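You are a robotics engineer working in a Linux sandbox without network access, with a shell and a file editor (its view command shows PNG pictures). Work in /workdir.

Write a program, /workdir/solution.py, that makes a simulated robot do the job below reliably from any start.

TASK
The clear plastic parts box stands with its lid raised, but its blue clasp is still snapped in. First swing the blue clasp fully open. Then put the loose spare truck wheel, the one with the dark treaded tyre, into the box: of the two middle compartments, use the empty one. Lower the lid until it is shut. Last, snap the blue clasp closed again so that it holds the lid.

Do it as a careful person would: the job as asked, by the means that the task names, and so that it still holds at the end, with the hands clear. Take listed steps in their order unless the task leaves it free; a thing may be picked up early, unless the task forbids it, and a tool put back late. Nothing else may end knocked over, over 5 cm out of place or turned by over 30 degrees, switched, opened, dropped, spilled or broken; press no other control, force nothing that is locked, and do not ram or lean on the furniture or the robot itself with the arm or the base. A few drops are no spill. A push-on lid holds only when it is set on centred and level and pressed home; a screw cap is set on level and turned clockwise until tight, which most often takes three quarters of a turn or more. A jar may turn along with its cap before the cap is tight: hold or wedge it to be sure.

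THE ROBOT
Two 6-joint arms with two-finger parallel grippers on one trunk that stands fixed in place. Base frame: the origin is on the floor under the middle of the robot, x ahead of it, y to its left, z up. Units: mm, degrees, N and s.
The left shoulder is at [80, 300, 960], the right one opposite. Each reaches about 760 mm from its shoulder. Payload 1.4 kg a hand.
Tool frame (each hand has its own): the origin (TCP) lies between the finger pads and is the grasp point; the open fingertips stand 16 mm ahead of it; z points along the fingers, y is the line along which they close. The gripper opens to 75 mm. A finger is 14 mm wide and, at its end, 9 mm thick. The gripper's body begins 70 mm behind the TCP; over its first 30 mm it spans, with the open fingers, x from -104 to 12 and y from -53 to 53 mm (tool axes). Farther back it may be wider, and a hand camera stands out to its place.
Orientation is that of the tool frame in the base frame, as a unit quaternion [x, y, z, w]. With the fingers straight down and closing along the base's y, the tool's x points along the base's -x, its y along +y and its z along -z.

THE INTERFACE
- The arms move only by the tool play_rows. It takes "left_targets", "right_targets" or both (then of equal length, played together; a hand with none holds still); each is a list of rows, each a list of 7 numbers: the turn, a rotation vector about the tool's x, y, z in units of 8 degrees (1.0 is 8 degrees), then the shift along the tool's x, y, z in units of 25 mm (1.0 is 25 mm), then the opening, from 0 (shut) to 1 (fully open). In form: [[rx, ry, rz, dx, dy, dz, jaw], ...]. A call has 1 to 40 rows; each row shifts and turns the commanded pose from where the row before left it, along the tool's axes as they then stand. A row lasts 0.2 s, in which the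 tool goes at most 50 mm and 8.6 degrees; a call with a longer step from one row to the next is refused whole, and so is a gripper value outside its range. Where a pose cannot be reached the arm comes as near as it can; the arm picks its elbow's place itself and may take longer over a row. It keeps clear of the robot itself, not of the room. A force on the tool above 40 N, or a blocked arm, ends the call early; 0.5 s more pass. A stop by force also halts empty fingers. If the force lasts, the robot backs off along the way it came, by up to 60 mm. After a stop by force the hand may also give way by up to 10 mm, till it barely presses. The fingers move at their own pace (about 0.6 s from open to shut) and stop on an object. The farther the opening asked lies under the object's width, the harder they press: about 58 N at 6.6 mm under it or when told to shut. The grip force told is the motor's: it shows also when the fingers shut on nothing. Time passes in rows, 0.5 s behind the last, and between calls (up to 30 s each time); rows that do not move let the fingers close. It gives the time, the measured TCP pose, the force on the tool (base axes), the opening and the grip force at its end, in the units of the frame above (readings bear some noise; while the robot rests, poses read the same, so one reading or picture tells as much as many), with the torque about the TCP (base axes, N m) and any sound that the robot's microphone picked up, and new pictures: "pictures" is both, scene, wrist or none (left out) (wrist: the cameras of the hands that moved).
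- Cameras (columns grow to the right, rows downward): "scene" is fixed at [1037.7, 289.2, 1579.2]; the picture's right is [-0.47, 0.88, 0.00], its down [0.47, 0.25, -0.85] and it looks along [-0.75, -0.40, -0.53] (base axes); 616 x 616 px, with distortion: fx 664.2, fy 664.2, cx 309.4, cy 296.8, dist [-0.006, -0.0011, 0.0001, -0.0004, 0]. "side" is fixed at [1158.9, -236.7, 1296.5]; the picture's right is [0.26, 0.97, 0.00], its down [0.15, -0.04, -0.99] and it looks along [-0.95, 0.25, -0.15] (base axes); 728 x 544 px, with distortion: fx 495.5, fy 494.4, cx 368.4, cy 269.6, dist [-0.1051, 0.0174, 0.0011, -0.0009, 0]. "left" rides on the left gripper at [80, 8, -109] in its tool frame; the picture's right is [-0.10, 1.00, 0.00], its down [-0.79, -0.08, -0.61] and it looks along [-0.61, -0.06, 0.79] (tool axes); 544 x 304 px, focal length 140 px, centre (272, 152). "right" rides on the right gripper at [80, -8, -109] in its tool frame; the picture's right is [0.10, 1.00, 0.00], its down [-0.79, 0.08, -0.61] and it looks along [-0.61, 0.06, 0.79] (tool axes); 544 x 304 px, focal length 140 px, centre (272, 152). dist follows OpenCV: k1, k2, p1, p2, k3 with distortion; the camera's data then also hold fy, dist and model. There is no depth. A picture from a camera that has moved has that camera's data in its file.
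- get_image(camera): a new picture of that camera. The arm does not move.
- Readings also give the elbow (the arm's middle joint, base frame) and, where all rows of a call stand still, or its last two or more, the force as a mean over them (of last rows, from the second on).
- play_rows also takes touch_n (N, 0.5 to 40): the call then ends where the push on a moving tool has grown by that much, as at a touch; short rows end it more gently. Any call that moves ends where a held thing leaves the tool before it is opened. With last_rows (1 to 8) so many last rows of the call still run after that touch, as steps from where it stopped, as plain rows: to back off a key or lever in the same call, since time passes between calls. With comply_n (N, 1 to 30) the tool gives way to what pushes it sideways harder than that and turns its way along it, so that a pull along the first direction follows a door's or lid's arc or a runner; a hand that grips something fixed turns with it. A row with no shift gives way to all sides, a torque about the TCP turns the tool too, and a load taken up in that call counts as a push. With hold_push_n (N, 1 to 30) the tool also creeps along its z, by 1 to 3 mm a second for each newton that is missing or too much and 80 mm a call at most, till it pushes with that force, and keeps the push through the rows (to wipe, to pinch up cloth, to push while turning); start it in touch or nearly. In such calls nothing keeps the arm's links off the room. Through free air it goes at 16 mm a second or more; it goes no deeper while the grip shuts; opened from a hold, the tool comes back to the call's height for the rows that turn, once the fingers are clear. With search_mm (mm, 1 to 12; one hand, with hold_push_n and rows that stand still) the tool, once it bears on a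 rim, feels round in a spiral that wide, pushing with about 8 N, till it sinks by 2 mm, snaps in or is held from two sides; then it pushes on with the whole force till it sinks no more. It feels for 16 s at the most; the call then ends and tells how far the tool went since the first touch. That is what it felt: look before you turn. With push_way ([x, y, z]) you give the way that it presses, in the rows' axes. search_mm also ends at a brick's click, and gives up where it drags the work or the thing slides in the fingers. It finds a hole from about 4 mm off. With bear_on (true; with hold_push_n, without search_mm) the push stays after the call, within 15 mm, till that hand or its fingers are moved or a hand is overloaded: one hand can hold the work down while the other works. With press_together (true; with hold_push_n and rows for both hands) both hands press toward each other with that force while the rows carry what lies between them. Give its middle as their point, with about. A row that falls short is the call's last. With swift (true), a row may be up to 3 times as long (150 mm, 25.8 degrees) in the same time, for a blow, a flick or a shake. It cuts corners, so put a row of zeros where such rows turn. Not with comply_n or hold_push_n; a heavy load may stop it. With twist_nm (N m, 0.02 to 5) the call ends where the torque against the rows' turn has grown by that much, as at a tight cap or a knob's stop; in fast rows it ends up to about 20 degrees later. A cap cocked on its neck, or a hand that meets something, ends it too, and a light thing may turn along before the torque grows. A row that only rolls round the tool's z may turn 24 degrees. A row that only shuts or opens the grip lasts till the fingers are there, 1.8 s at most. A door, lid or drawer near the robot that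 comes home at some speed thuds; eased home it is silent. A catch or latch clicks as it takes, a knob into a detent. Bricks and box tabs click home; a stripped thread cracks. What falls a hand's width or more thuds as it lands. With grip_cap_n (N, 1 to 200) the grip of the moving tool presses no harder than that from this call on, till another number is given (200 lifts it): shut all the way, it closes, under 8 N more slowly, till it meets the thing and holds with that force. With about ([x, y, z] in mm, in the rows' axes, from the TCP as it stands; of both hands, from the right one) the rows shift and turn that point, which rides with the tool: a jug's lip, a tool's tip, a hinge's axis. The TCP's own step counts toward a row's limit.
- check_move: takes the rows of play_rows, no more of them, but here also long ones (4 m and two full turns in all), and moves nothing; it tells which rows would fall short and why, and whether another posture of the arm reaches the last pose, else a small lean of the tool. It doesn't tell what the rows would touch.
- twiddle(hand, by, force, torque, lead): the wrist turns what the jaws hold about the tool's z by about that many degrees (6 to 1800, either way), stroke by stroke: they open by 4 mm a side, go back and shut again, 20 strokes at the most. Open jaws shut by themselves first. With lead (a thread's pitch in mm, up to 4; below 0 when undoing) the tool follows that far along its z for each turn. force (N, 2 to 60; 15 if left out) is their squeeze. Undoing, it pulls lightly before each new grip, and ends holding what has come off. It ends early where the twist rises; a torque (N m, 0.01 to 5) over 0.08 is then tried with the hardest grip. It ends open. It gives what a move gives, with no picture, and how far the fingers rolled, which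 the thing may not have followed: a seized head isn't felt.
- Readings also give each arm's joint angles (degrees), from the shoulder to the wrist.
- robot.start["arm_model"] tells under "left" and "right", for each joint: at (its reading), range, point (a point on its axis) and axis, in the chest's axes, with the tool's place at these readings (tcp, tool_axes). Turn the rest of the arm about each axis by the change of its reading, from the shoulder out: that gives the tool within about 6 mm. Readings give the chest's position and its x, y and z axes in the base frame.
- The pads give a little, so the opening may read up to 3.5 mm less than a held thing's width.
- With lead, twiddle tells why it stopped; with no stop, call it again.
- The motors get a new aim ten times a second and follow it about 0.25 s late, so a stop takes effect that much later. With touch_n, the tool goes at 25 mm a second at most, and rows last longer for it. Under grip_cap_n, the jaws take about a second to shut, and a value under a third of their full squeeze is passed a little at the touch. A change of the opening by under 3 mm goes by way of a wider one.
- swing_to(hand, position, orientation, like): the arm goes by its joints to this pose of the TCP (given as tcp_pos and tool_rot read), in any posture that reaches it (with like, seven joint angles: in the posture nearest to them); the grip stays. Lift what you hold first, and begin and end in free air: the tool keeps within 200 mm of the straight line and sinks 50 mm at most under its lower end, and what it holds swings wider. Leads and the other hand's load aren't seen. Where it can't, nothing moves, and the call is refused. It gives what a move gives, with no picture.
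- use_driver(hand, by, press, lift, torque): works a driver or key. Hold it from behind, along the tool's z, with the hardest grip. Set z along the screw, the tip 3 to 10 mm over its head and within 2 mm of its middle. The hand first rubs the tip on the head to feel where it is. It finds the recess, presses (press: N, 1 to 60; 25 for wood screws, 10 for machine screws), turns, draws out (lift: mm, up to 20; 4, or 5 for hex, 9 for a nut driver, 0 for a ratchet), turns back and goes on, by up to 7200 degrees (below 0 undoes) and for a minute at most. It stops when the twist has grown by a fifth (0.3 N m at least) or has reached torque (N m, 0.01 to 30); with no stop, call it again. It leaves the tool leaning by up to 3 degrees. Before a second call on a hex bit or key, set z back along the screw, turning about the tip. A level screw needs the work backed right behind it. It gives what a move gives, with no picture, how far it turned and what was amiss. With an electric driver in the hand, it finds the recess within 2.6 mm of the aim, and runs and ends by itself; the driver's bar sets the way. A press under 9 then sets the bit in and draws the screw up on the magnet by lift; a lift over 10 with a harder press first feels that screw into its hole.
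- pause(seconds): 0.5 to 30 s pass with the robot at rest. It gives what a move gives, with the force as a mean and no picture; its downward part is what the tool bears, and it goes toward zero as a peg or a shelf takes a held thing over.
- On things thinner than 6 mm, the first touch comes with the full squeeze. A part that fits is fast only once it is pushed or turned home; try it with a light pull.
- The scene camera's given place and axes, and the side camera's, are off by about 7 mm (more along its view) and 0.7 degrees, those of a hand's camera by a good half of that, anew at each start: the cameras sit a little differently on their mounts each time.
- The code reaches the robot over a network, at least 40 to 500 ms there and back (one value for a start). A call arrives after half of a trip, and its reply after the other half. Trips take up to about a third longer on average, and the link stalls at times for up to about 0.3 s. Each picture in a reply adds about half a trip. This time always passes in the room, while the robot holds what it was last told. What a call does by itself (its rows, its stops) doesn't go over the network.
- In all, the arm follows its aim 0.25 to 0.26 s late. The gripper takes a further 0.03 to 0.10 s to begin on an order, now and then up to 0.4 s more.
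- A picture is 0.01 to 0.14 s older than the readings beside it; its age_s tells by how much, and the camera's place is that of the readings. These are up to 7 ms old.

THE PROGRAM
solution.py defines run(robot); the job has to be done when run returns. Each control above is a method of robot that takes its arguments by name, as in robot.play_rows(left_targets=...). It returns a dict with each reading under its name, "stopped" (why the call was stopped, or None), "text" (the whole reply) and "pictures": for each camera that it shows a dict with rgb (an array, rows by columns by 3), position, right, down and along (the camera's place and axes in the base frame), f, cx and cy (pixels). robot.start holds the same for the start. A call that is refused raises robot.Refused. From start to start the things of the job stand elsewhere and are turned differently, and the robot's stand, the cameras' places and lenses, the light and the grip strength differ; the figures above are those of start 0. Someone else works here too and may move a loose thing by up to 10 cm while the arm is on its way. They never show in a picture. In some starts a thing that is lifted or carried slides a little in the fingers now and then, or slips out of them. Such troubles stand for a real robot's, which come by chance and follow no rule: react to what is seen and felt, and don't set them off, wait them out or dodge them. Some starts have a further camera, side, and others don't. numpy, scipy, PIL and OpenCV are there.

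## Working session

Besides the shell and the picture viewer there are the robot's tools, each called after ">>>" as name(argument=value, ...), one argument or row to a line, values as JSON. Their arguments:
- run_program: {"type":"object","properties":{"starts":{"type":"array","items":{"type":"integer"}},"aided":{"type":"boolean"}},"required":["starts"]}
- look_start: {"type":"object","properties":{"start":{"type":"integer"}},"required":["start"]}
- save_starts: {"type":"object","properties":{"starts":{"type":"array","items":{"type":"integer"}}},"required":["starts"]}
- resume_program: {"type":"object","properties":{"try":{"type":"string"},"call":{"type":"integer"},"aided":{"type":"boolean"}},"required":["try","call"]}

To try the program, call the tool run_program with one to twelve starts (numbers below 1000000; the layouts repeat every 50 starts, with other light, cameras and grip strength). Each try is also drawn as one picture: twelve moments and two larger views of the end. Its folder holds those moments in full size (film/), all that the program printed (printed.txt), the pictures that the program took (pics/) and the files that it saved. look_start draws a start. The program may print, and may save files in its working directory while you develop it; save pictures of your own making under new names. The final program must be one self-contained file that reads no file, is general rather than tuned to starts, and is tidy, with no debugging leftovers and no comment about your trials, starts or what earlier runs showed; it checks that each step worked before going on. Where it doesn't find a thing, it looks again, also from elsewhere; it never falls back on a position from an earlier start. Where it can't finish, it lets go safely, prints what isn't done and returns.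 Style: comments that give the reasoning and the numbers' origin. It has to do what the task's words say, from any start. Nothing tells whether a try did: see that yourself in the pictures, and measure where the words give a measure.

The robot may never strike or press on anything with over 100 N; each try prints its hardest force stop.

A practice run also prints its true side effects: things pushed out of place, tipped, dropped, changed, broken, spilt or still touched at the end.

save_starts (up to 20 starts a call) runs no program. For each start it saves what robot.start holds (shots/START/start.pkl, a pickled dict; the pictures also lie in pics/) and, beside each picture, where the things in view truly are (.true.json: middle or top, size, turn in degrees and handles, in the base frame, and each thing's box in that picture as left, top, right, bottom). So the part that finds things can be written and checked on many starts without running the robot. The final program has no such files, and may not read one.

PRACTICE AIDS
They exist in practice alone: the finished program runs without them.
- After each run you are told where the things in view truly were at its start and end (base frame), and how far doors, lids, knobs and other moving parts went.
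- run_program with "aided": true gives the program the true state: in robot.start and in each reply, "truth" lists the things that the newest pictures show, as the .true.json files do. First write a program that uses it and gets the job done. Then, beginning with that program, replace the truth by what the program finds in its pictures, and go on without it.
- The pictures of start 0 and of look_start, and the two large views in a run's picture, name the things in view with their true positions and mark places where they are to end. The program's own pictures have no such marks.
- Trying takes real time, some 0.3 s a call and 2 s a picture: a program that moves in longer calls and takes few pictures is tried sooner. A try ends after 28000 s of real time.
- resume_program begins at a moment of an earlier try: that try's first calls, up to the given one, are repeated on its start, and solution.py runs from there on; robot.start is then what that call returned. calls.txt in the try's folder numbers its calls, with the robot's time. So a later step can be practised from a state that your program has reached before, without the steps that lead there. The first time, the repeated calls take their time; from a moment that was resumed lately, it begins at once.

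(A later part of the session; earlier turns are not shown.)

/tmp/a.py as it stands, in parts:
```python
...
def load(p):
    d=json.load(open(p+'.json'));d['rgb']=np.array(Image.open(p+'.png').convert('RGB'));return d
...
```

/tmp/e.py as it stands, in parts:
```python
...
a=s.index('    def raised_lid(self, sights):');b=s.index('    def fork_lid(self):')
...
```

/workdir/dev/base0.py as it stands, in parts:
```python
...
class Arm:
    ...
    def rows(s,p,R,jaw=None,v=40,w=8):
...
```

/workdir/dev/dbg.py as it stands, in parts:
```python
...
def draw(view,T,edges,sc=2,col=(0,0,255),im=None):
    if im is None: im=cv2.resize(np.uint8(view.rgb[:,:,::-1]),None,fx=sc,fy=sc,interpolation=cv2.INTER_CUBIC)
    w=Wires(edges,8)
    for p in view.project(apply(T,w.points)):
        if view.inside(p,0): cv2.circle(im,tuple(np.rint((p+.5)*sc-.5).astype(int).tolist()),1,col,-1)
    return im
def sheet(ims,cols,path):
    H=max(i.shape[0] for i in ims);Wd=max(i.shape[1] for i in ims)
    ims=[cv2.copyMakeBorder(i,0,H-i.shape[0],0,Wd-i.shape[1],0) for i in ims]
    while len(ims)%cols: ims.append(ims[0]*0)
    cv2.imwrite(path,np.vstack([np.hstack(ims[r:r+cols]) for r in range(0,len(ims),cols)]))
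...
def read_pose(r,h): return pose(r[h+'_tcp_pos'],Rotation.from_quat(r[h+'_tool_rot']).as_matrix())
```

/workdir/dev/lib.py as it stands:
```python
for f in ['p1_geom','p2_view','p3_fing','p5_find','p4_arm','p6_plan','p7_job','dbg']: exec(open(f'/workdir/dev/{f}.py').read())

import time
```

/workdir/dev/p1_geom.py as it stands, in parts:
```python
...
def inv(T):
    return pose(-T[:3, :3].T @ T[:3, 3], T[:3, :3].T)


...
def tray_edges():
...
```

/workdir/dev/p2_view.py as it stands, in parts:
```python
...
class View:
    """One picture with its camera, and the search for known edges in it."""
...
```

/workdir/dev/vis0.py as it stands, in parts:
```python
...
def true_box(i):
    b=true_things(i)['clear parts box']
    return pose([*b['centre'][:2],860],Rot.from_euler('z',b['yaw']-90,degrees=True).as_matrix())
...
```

```bash
cd /workdir; cp dev/p[1-7]_*.py dev/v4/; for s in 600023 600032 600022; do echo == $s; grep -v "grip\|clasp_angle\|swing" runs/032_start$s/dbg.txt | awk '/open_clasp/{f=1} f' | cut -c1-190 | head -$([ $s = 600022 ] && echo 42 || echo 14); done; grep -h clutter runs/032*/dbg.txt | awk '{printf "%s:%s ",$2,$3}' | sed 's/44.4//g'; echo; grep -h "lid_angle" runs/032*/dbg.txt | grep " 2.5) ->\|60 2.5" | sed 's/.*->//' | tr '\n' ' '
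```

```text
== 600023
52 open_clasp () -> None 
52 lid_angle (((. .) (. .)) 60 1) -> (85 171) 
  clutter 44.4 0.02
  clutter 44.4 0.03
  clutter -44.4 0.52
  clutter -44.4 0.17
  (blind)
58 obs l 1 506:0.62/510:0.63/501:0.62 n1.8 d [2.9 2.6 3.3] at [255. -59. 219.] | c 70.0 l 84.3 box [486.0, -132.0] -149.0 w [247.8 -90.5  14. ]
58 search_wheel (. . .) -> ([-223.3 -269.6   13.5] 0.23) 
  (blind)
  (blind)
64 obs l 1 594:0.68/599:0.69/604:0.69 n1.6 d [-0.1  0.  -4.5] at [100.  29. 190.] | c 70.0 l 84.3 box [486.0, -132.0] -149.0 w [247.8 -90.5  14. ]
64 search_wheel (. . .) -> ([-244.8 -265.1   13.5] 0.359) 
64 find_wheel RAISED Failed('the wheel is not to be seen')
== 600032
59 open_clasp () -> None 
59 lid_angle (((. .) (. .)) 60 1) -> (85 32.9) 
  (blind)
64 obs r 1 568:0.65/568:0.65/568:0.65 n1.7 d [ 2.7 -6.7  3.4] at [  1. 183. 198.] | c 70.0 l 84.5 box [579.0, -72.0] -148.0 w [ 256.8 -219.4   14. ]
66 lid_angle (((. .)) 60 2.5) -> (85.5 196) 
  clutter 44.4 0.19
  clutter 44.4 0.05
  clutter -44.4 0.36
  clutter -44.4 0.33
  (blind)
  (blind)
75 obs l 1 532:0.74/532:0.74/532:0.74 n1.1 d [ 0.6 -0.9  2.4] at [250. -34. 200.] | c 70.0 l 84.5 box [579.0, -72.0] -148.0 w [ 256.8 -219.4   14. ]
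75 search_wheel (. . .) -> ([ 258.6 -219.4   13.5] 0.597) 
75 find_wheel () -> [ 258.6 -219.4   13.5] 
== 600022
43 open_clasp () -> None 
43 lid_angle (((. .) (. .)) 60 1) -> (85.5 193) 
  clutter 44.4 0.06
  clutter 44.4 0.04
  clutter -44.4 0.38
  clutter -44.4 0.19
47 obs l 1 576:0.72/576:0.72/576:0.72 n2.1 d [-0.4 -4.6  5.4] at [254. -62. 196.] | c 70.0 l 84.4 box [578.0, -55.0] -148.0 w [234.9 -99.6  14. ]
47 search_wheel (. . .) -> ([ 236.  -100.1   13.5] 0.32) 
49 obs l 1 713:0.80/712:0.80/712:0.80 n1.5 d [ 0.6  3.1 -3.5] at [102.   5. 190.] | c 70.0 l 84.4 box [578.0, -55.0] -148.0 w [234.9 -99.6  14. ]
49 search_wheel (. . .) -> ([-91.3 -33.   13.5] 0.113) 
49 find_wheel RAISED Failed('the wheel is not to be seen')
49 stow_wheel RAISED Failed('the wheel is not to be seen')
52 search_box (.) -> (. 0.856) 
52 find_box () -> None 
52 lid_angle (((. .)) 60 1) -> (84.5 187) 
55 obs l 1 517:0.69/517:0.69/517:0.69 n1.4 d [15.5  5.5  9.9] at [269. -51. 203.] | c 70.0 l 84.4 box [578.0, -55.0] -148.0 w [234.9 -99.6  14. ]
57 obs l 1 561:0.72/562:0.72/563:0.73 n0.6 d [0.8 0.8 0.2] at [256. -56. 191.] | c 70.0 l 84.4 box [578.0, -55.0] -148.0 w [234.9 -99.6  14. ]
57 search_wheel (. . .) -> ([237.6 -98.2  13.5] 0.338) 
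59 obs l 1 713:0.82/713:0.82/713:0.82 n1.2 d [-0.4  0.9 -3.4] at [102.   1. 193.] | c 70.0 l 84.4 box [578.0, -55.0] -148.0 w [234.9 -99.6  14. ]
59 search_wheel (. . .) -> ([-468.9   18.2   13.5] 0.206) 
59 find_wheel () -> [237.6 -98.2  13.5] 
61 search_box (.) -> (. 0.862) 
61 find_box () -> None 
63 obs l 1 522:0.71/522:0.71/522:0.71 n1.2 d [15.4  4.5  7.9] at [204.  58. 123.] | c 70.0 l 84.4 box [578.0, -55.0] -148.0 w [234.9 -99.6  14. ]
65 obs l 1 598:0.76/596:0.75/596:0.75 n0.3 d [-0.2  0.5 -0. ] at [188.  53. 115.] | c 70.0 l 84.4 box [578.0, -55.0] -148.0 w [234.9 -99.6  14. ]
67 obs l 1 952:0.81/965:0.82 n0.7 d [ 0.2 -0.9  0.8] at [238. -94. 118.] | c 70.0 l 84.4 box [578.0, -55.0] -148.0 w [234.9 -99.6  14. ]
67 search_wheel (. . .) -> ([243.6 -92.2  25. ] 0.869) 
67 FALLEN [235.5 -99.8  14.6] axis [  2.  -5. 100.] tilt 3 share 0.99 true tilt 0 | c 70.0 l 84.4 box [578.0, -55.0] -148.0 w [234.9 -99.6  14. ]
67 plan_carry ([235.5 -99.8  14.6]) -> (L 45 -134 -145 [-7.5 41.9 36. ]) 
67 recover ([237.6 -98.2  13.5]) -> [235.5 -99.8  14.6] 
67 plan_carry ([235.5 -99.8  14.6]) -> (L 45 -134 -145 [-7.5 41.9 36. ]) 
69 obs l 1 868:0.75/868:0.75 n0.9 d [3.7 0.  1.9] at [245. -93.  89.] | c 70.0 l 84.4 box [578.0, -55.0] -148.0 w [234.9 -99.6  14. ]
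69 search_wheel (. . .) -> ([237.5 -99.8  13.5] 0.989) 
69 fit_wheel d [0.1 1.3 1.4 1.3 0.2] 1.00
69 wheel_near (L . [235.5 -99.8  14.6]) -> [237.6 -98.5  14.9] 
71 obs l 1 740:0.66/737:0.66 n0.9 d [ 0.8  0.4 -0.6] at [244. -93.  69.] | c 70.0 l 84.4 box [578.0, -55.0] -148.0 w [234.9 -99.6  14. ]
71 search_wheel (. . .) -> ([237.6 -97.5  13.5] 0.989) 
71 fit_wheel d [-0.6 -0.6  0.2  1.1  0.1] 0.92
71 wheel_near (L . [237.6 -98.5  14.9]) -> [237.  -98.1  13.7] 
80 obs l 1 956:0.86/956:0.86/956:0.86 n4.9 d [-10.6  -1.9  18.7] at [-10.  43.  97.] | c 70.0 l 84.4 box [578.0, -55.0] -148.0 w [-16.1  38.4  88. ]
80 fit_wheel d [ 3.8  0.  -1.2  0.   1.7] 0.79
92 carry (L [237.  -98.1  13.7] -134 45 -145 [-7.5 41.9 36. ]) -> None 
:0.03 :0.03 -:0.13 -:0.17 :0.05 :0.03 -:0.17 -:0.19 :0.06 :0.04 -:0.38 -:0.19 :0.02 :0.03 -:0.52 -:0.17 :0.04 :0.04 -:0.19 -:0.13 :0.04 :0.03 -:0.23 -:0.15 :0.19 :0.05 -:0.36 -:0.33 :0.13 :0.03 -:0.43 -:0.24 
 (84.5 122)   (84.5 125)   (85 154)   (98.5 1.55)   (104 59.6)   (86 -2.24)   (84.5 155)   (84.5 152)   (86.5 170)   (86 207)   (85.5 196)   (84.5 188)   (84.5 131)   (85.5 -3.49)  
```

```bash
cd /workdir; cat > /tmp/d.py <<'E'
exec(open('dev/lib.py').read())
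ims=[]
for s in('600023','600032','600022'):
    L=pickle.load(open(f'runs/032_start{s}/log.pkl','rb'))
    ns=[int(l.split()[0]) for l in open(f'runs/032_start{s}/dbg.txt') if 'search_wheel' in l]
    ns=[n for n in ns if 'left' in L[n]['pictures']][:2]
    for n in ns: ims.append(L[n]['pictures']['left']['rgb'][...,::-1])
sheet(ims,2,'/tmp/m3.png')
E
python3 /tmp/d.py
```

```text
(no output)
```

View /tmp/m3.png

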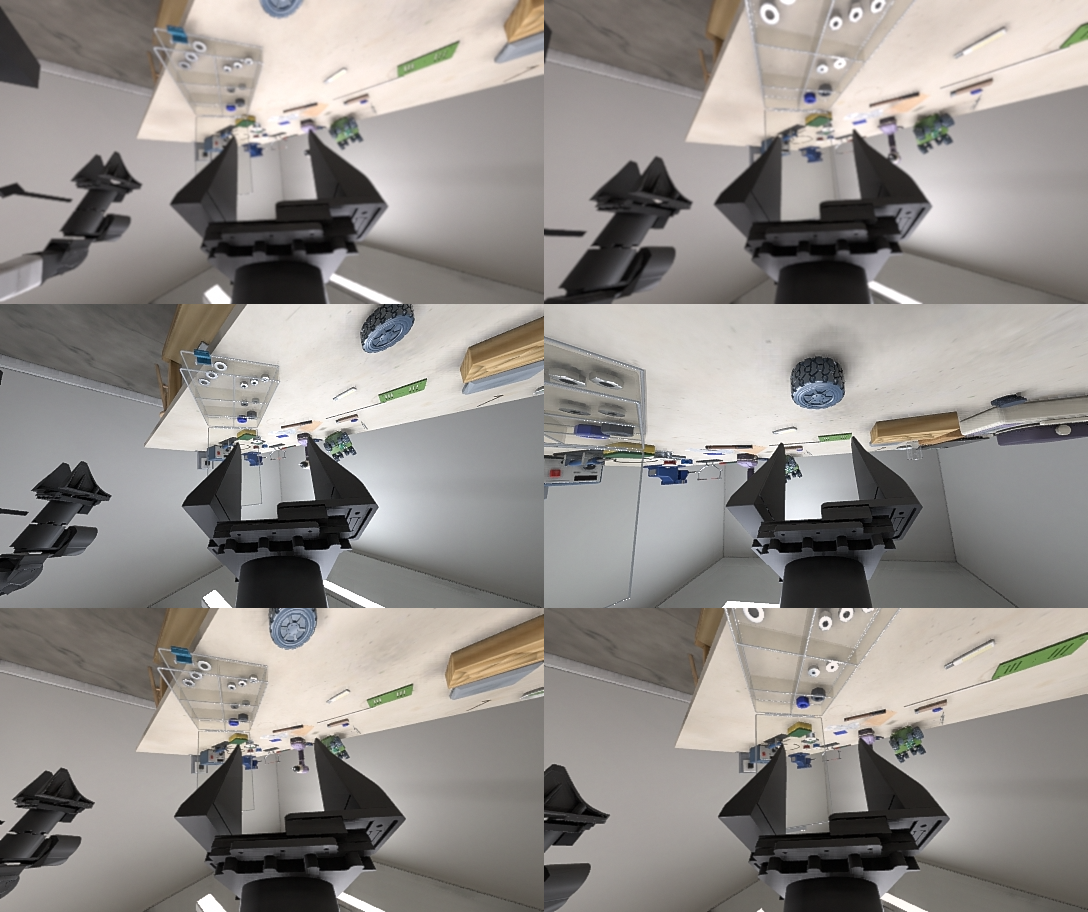

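```bash
cd /workdir; grep -v "grip\|clasp_angle\|swing" runs/032_start600022/dbg.txt | awk '$1>=92 || /!call/' | cut -c1-175 | head -50
```

```text
  clutter 44.4 0.06
  clutter 44.4 0.04
  clutter -44.4 0.38
  clutter -44.4 0.19
92 carry (L [237.  -98.1  13.7] -134 45 -145 [-7.5 41.9 36. ]) -> None 
93 obs l 0 182:0.14/415:0.32 n2.9 d [0. 0. 0.] at [ 4. 49. 79.] | c 70.0 l 83.1 box [568.0, -52.0] -149.0 w [ 2.6 39.3 33. ]
93 search_wheel (. . .) -> ([-140.5  -17.1   17. ] 0.521) 
93 fit_wheel d [ 2.5  2.2  1.7 -0.6 -3.8] 0.60
93 wheel_near (L . [-7.5 41.9 36. ]) -> [-138.   -14.9   18.7] 
93 plan_carry ([-138.   -14.9   18.7]) -> None 
95 search_box (.) -> (. 0.778) 
95 find_box () -> None 
97 obs r 1 454:0.53/437:0.51/437:0.51 n2.3 d [ 6.7 -2.8 13.3] at [  7. 191. 181.] | c 70.0 l 79.8 box [571.0, -43.0] -151.0 w [ 1.7 40.2 18. ]
99 obs r 1 463:0.54/462:0.54/462:0.54 n1.0 d [ 1.5 -0.1  0.2] at [  3. 191. 171.] | c 70.0 l 79.8 box [571.0, -43.0] -151.0 w [ 1.7 40.2 18. ]
101 obs r 1 859:0.75/861:0.76 n6.7 d [12.9 19.7 -0.9] at [-116.   12.  125.] | c 70.0 l 105.0 box [584.0, -53.0] -147.0 w [ 1.7 39.4 18. ]
101 search_wheel (. . .) -> ([-92.  -16.9  25. ] 0.162) 
101 FALLEN [-107.5  -27.9   36.2] axis [-96.  -8.  28.] tilt 74 share 0.44 true tilt 0 | c 70.0 l 105.0 box [584.0, -53.0] -147.0 w [ 1.7 39.4 18. ]
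101 plan_carry ([-138.   -14.9   18.7]) -> None 
101 recover RAISED Failed('the wheel is not to be made out')
101 stow_wheel RAISED Failed('the wheel is not to be made out')
105 search_box (.) -> (. 0.829) 
105 find_box () -> None 
105 lid_angle (((. .)) 60 1) -> (104 115) 
108 obs l 1 443:0.62/446:0.63/446:0.63 n2.9 d [ 18.3   3.6 -11.4] at [273. -53. 179.] | c 70.0 l 105.0 box [584.0, -53.0] -147.0 w [ 1.7 39.4 18. ]
110 obs l 1 520:0.66/517:0.66/520:0.66 n0.9 d [-0.8 -0.5  0.2] at [254. -57. 191.] | c 70.0 l 105.0 box [584.0, -53.0] -147.0 w [ 1.7 39.4 18. ]
110 search_wheel (. . .) -> ([ 0.3 40.2 13.5] 0.847) 
110 find_wheel () -> [ 0.3 40.2 13.5] 
112 search_box (.) -> (. 0.826) 
112 find_box () -> None 
114 obs r 1 483:0.57/480:0.56/480:0.56 n1.0 d [ 3.8 -3.3  8.2] at [  3. 191. 178.] | c 70.0 l 105.0 box [584.0, -53.0] -147.0 w [ 1.7 39.4 18. ]
116 obs r 1 1303:0.77/1303:0.77 n1.1 d [-1.8  1.4 -2.7] at [ -2.  49. 112.] | c 70.0 l 105.0 box [584.0, -53.0] -147.0 w [ 1.7 39.4 18. ]
116 search_wheel (. . .) -> ([ 2.3 50.2 25. ] 0.751) 
116 FALLEN [ 1.4 39.8 17.8] axis [  2.  -2. 100.] tilt 1 share 0.81 true tilt 0 | c 70.0 l 105.0 box [584.0, -53.0] -147.0 w [ 1.7 39.4 18. ]
116 recover ([ 0.3 40.2 13.5]) -> [ 1.4 39.8 17.8] 
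116 stow_wheel () -> None 
118 obs r 1 473:0.55/472:0.55/472:0.55 n1.3 d [ 2.3 -1.4  2.2] at [  3. 187. 171.] | c 70.0 l 105.0 box [584.0, -53.0] -147.0 w [ 1.7 39.4 18. ]
120 lid_angle (((. .)) 60 2.5) -> (104 59.6) 
120 lid_angle (((. .)) 60 1) -> (104 117) 
125 obs r 1 629:0.85/629:0.85 n1.0 d [ 4.4 -0.8  5.2] at [ 49.  77. 217.] | c 70.0 l 40.9 box [584.0, -53.0] -147.0 w [ 1.7 39.4 18. ]
127 obs r 1 764:0.90/764:0.90 n0.9 d [-1.3  0.6  0.5] at [100.  78. 107.] | c 70.0 l 14.2 box [584.0, -53.0] -147.0 w [ 1.7 39.4 18. ]
130 obs r 1 770:0.86/768:0.85 n0.7 d [-0.7  0.7  1.1] at [110.  81.  71.] | c 70.0 l 5.2 box [584.0, -53.0] -147.0 w [ 1.7 39.4 18. ]
   !call 138 {'heard': 'thud'}
142 obs r 1 462:0.53/461:0.53/463:0.53 n1.7 d [-2.3 -3.7 -6.9] at [ -1. 186. 158.] | c 70.0 l -0.0 box [584.0, -53.0] -147.0 w [ 1.7 39.4 18. ]
144 lid_angle (((. .)) 60 2.5) -> (86 -2.24) 
146 obs r 1 711:0.63/708:0.62/711:0.63 n1.9 d [-0.4  2.   1.7] at [ 69. 127. 115.] | c 70.0 l -0.0 box [584.0, -53.0] -147.0 w [ 1.7 39.4 18. ]
146 lid_angle (((. .)) 2.5 1) -> (29 14.1) 
146 lower_lid () -> None 
150 obs l 1 435:0.64/440:0.65/440:0.65 n2.9 d [ 11.3   0.6 -18.2] at [199.  52.  87.] | c 70.0 l -0.0 box [584.0, -53.0] -147.0 w [ 1.7 39.4 18. ]
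152 obs l 1 531:0.70/532:0.70/532:0.70 n1.0 d [-0.2  0.5  0.6] at [187.  52. 104.] | c 70.0 l -0.0 box [584.0, -53.0] -147.0 w [ 1.7 39.4 18. ]
152 lid_angle (((. .)) 2.5 1) -> (17.5 17.5) 
```

```bash
cd /workdir; cat > /tmp/d.py <<'E'
exec(open('dev/lib.py').read())
L=pickle.load(open('runs/032_start600022/log.pkl','rb'));B=true_box(22)
for e in L[76:96]:
    T=inv(B)@read_pose(e,'left');a=e.get('args',{});rows=np.array(a.get('left_targets',[[0]*7]))
    print(e['n'],e['call'][:4],'tcp',T[:3,3],'z',(T[:3,2]*100).round(),'F',B[:3,:3].T@e['left_contact_force'],'w',e['left_gripper_width'],'rows',len(rows),'sum',T[:3,:3]@rows[:,3:6].sum(0)*25,'j',np.array(e['left_joint angles']).round())
ims=[]
for n in(71,80,93):
    e=L[n];box,cam=e['belief'];v=View(e['pictures']['left']);ims.append(draw(v,inv(cam)@box,tray_edges(),1.5))
ims.append(cv2.resize(L[95]['pictures']['scene']['rgb'][...,::-1],None,fx=.74,fy=.74))
sheet(ims,2,'/tmp/m3.png')
E
python3 /tmp/d.py
```

```text
76 play tcp [240.8 -95.7  11.2] z [-46. -50. -74.] F [-1.4 -0.4  2.6] w 74.9 rows 1 sum [ 0.5 -0.1 -4.9] j [ 13.  25.   0. 107.   5.  92.  -1.]
77 play tcp [240.8 -96.7  11. ] z [-46. -50. -74.] F [-0.4 -0.6  1.9] w 59.7 rows 6 sum [0. 0. 0.] j [ 13.  25.   0. 107.   5.  92.  -1.]
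78 play tcp [242.4 -93.8  64.7] z [-44. -48. -76.] F [ 0.1 -0.6 -1.3] w 59.7 rows 7 sum [-1.3 -0.9 69.8] j [13. 22.  0. 98. 20. 92. -1.]
79 play tcp [ 1.5 37.7 71.1] z [-52. -41. -75.] F [-11.9  -3.6   1.4] w 59.7 rows 16 sum [-227.7  159.2   -3.9] j [ 40.  61.   0.  30.  50. 103.  11.]Traceback (most recent call last):
  File "/tmp/d.py", line 4, in <module>
    T=inv(B)@read_pose(e,'left');a=e.get('args',{});rows=np.array(a.get('left_targets',[[0]*7]))
             ~~~~~~~~~^^^^^^^^^^
  File "<string>", line 22, in read_pose
KeyError: 'left_tcp_pos'
```

View /tmp/m3.png

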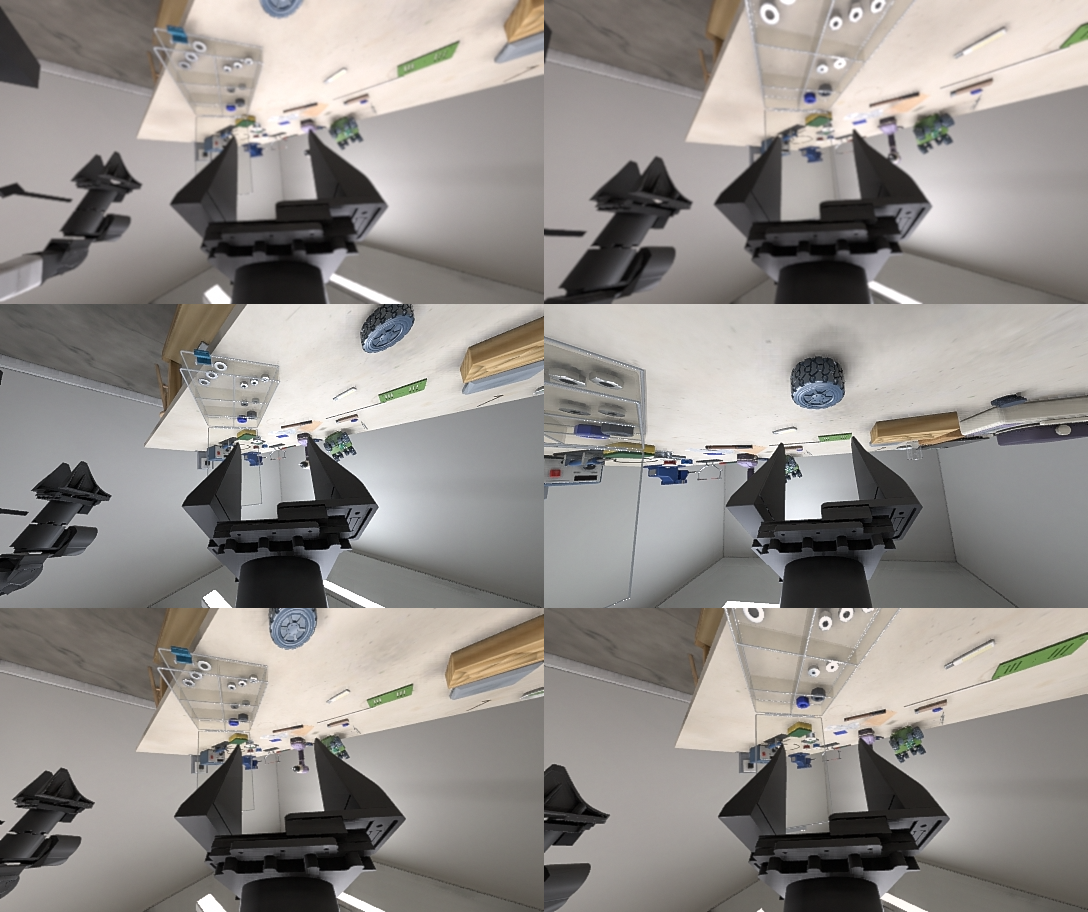

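```bash
cd /workdir; sed -i "s/for e in L\[76:96\]:/for e in [e for e in L[78:95] if 'left_tcp_pos' in e]:/" /tmp/d.py; python3 /tmp/d.py
```

```text
78 play tcp [242.4 -93.8  64.7] z [-44. -48. -76.] F [ 0.1 -0.6 -1.3] w 59.7 rows 7 sum [-1.3 -0.9 69.8] j [13. 22.  0. 98. 20. 92. -1.]
79 play tcp [ 1.5 37.7 71.1] z [-52. -41. -75.] F [-11.9  -3.6   1.4] w 59.7 rows 16 sum [-227.7  159.2   -3.9] j [ 40.  61.   0.  30.  50. 103.  11.]
81 play tcp [15.  43.1 47.2] z [-48. -39. -78.] F [ 0.1 -0.6 -0.9] w 59.7 rows 3 sum [ 15.7   2.3 -20.2] j [ 40.  57.   0.  42.  45. 103.  11.]
82 play tcp [13.1 41.  54.7] z [-49. -40. -78.] F [12.5  4.9 -3.4] w 59.7 rows 1 sum [-1.5 -1.1  0.9] j [ 40.  58.   0.  39.  46. 103.  11.]
83 play tcp [12.7 42.4 50.9] z [-49. -40. -78.] F [-2.  -0.9 -0.1] w 59.7 rows 1 sum [ 0.   0.7 -5.9] j [ 40.  57.   0.  41.  45. 103.  11.]
84 play tcp [13.2 41.4 50.1] z [-49. -40. -78.] F [-4.4 -1.   2.8] w 59.7 rows 1 sum [ 0.3 -0.7 -2.6] j [ 40.  57.   0.  42.  44. 103.  11.]
85 play tcp [14.3 42.3 44.6] z [-49. -40. -78.] F [-3.1 -0.1  0.3] w 59.7 rows 1 sum [-0.1  0.3 -1.9] j [ 40.  57.   0.  43.  43. 103.  11.]
86 play tcp [10.  40.4 30.2] z [-50. -41. -76.] F [-4.9 -0.9  1.3] w 59.7 rows 5 sum [ -0.4  -0.1 -24.5] j [ 40.  56.   0.  48.  37. 104.  11.]
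87 play tcp [ 9.7 40.2 28.5] z [-51. -41. -76.] F [-2.  -0.8  4.6] w 59.7 rows 1 sum [ 1.2  0.6 -7.9] j [ 40.  55.   0.  51.  35. 104.  11.]
88 play tcp [ 8.8 40.6 27.9] z [-53. -41. -74.] F [-3.5 -1.2  5.3] w 59.7 rows 2 sum [ 1.3  0.6 -7.9] j [ 40.  54.   0.  53.  33. 104.  11.]
89 play tcp [ 6.6 39.2 27.3] z [-54. -42. -73.] F [-4.9 -0.6  6.9] w 59.7 rows 1 sum [ 1.4  0.3 -7.9] j [ 40.  54.   0.  55.  30. 104.  11.]
90 play tcp [ 4.4 39.6 27.4] z [-55. -42. -72.] F [-2.9 -1.1  4.9] w 66.2 rows 4 sum [0. 0. 0.] j [ 40.  54.   0.  55.  29. 104.  12.]
91 play tcp [13.6 42.1 30.8] z [-51. -41. -76.] F [11.   3.  -2.4] w 66.6 rows 5 sum [ 0.9  0.2 30. ] j [ 40.  54.   0.  52.  35. 104.  12.]
92 play tcp [18.3 46.2 49.7] z [-45. -37. -81.] F [ 0.7  0.7 -2.7] w 74.2 rows 4 sum [-8.6 -2.  35.8] j [ 40.  60.   0.  35.  51. 103.  12.]
94 play tcp [579.4  15.9 148.7] z [  3. -33. -94.] F [-2.6 -0.7  0.1] w 75.2 rows 31 sum [564.  270.  110.6] j [-30. -16.   0. 111.  65.  92.  -2.]
```

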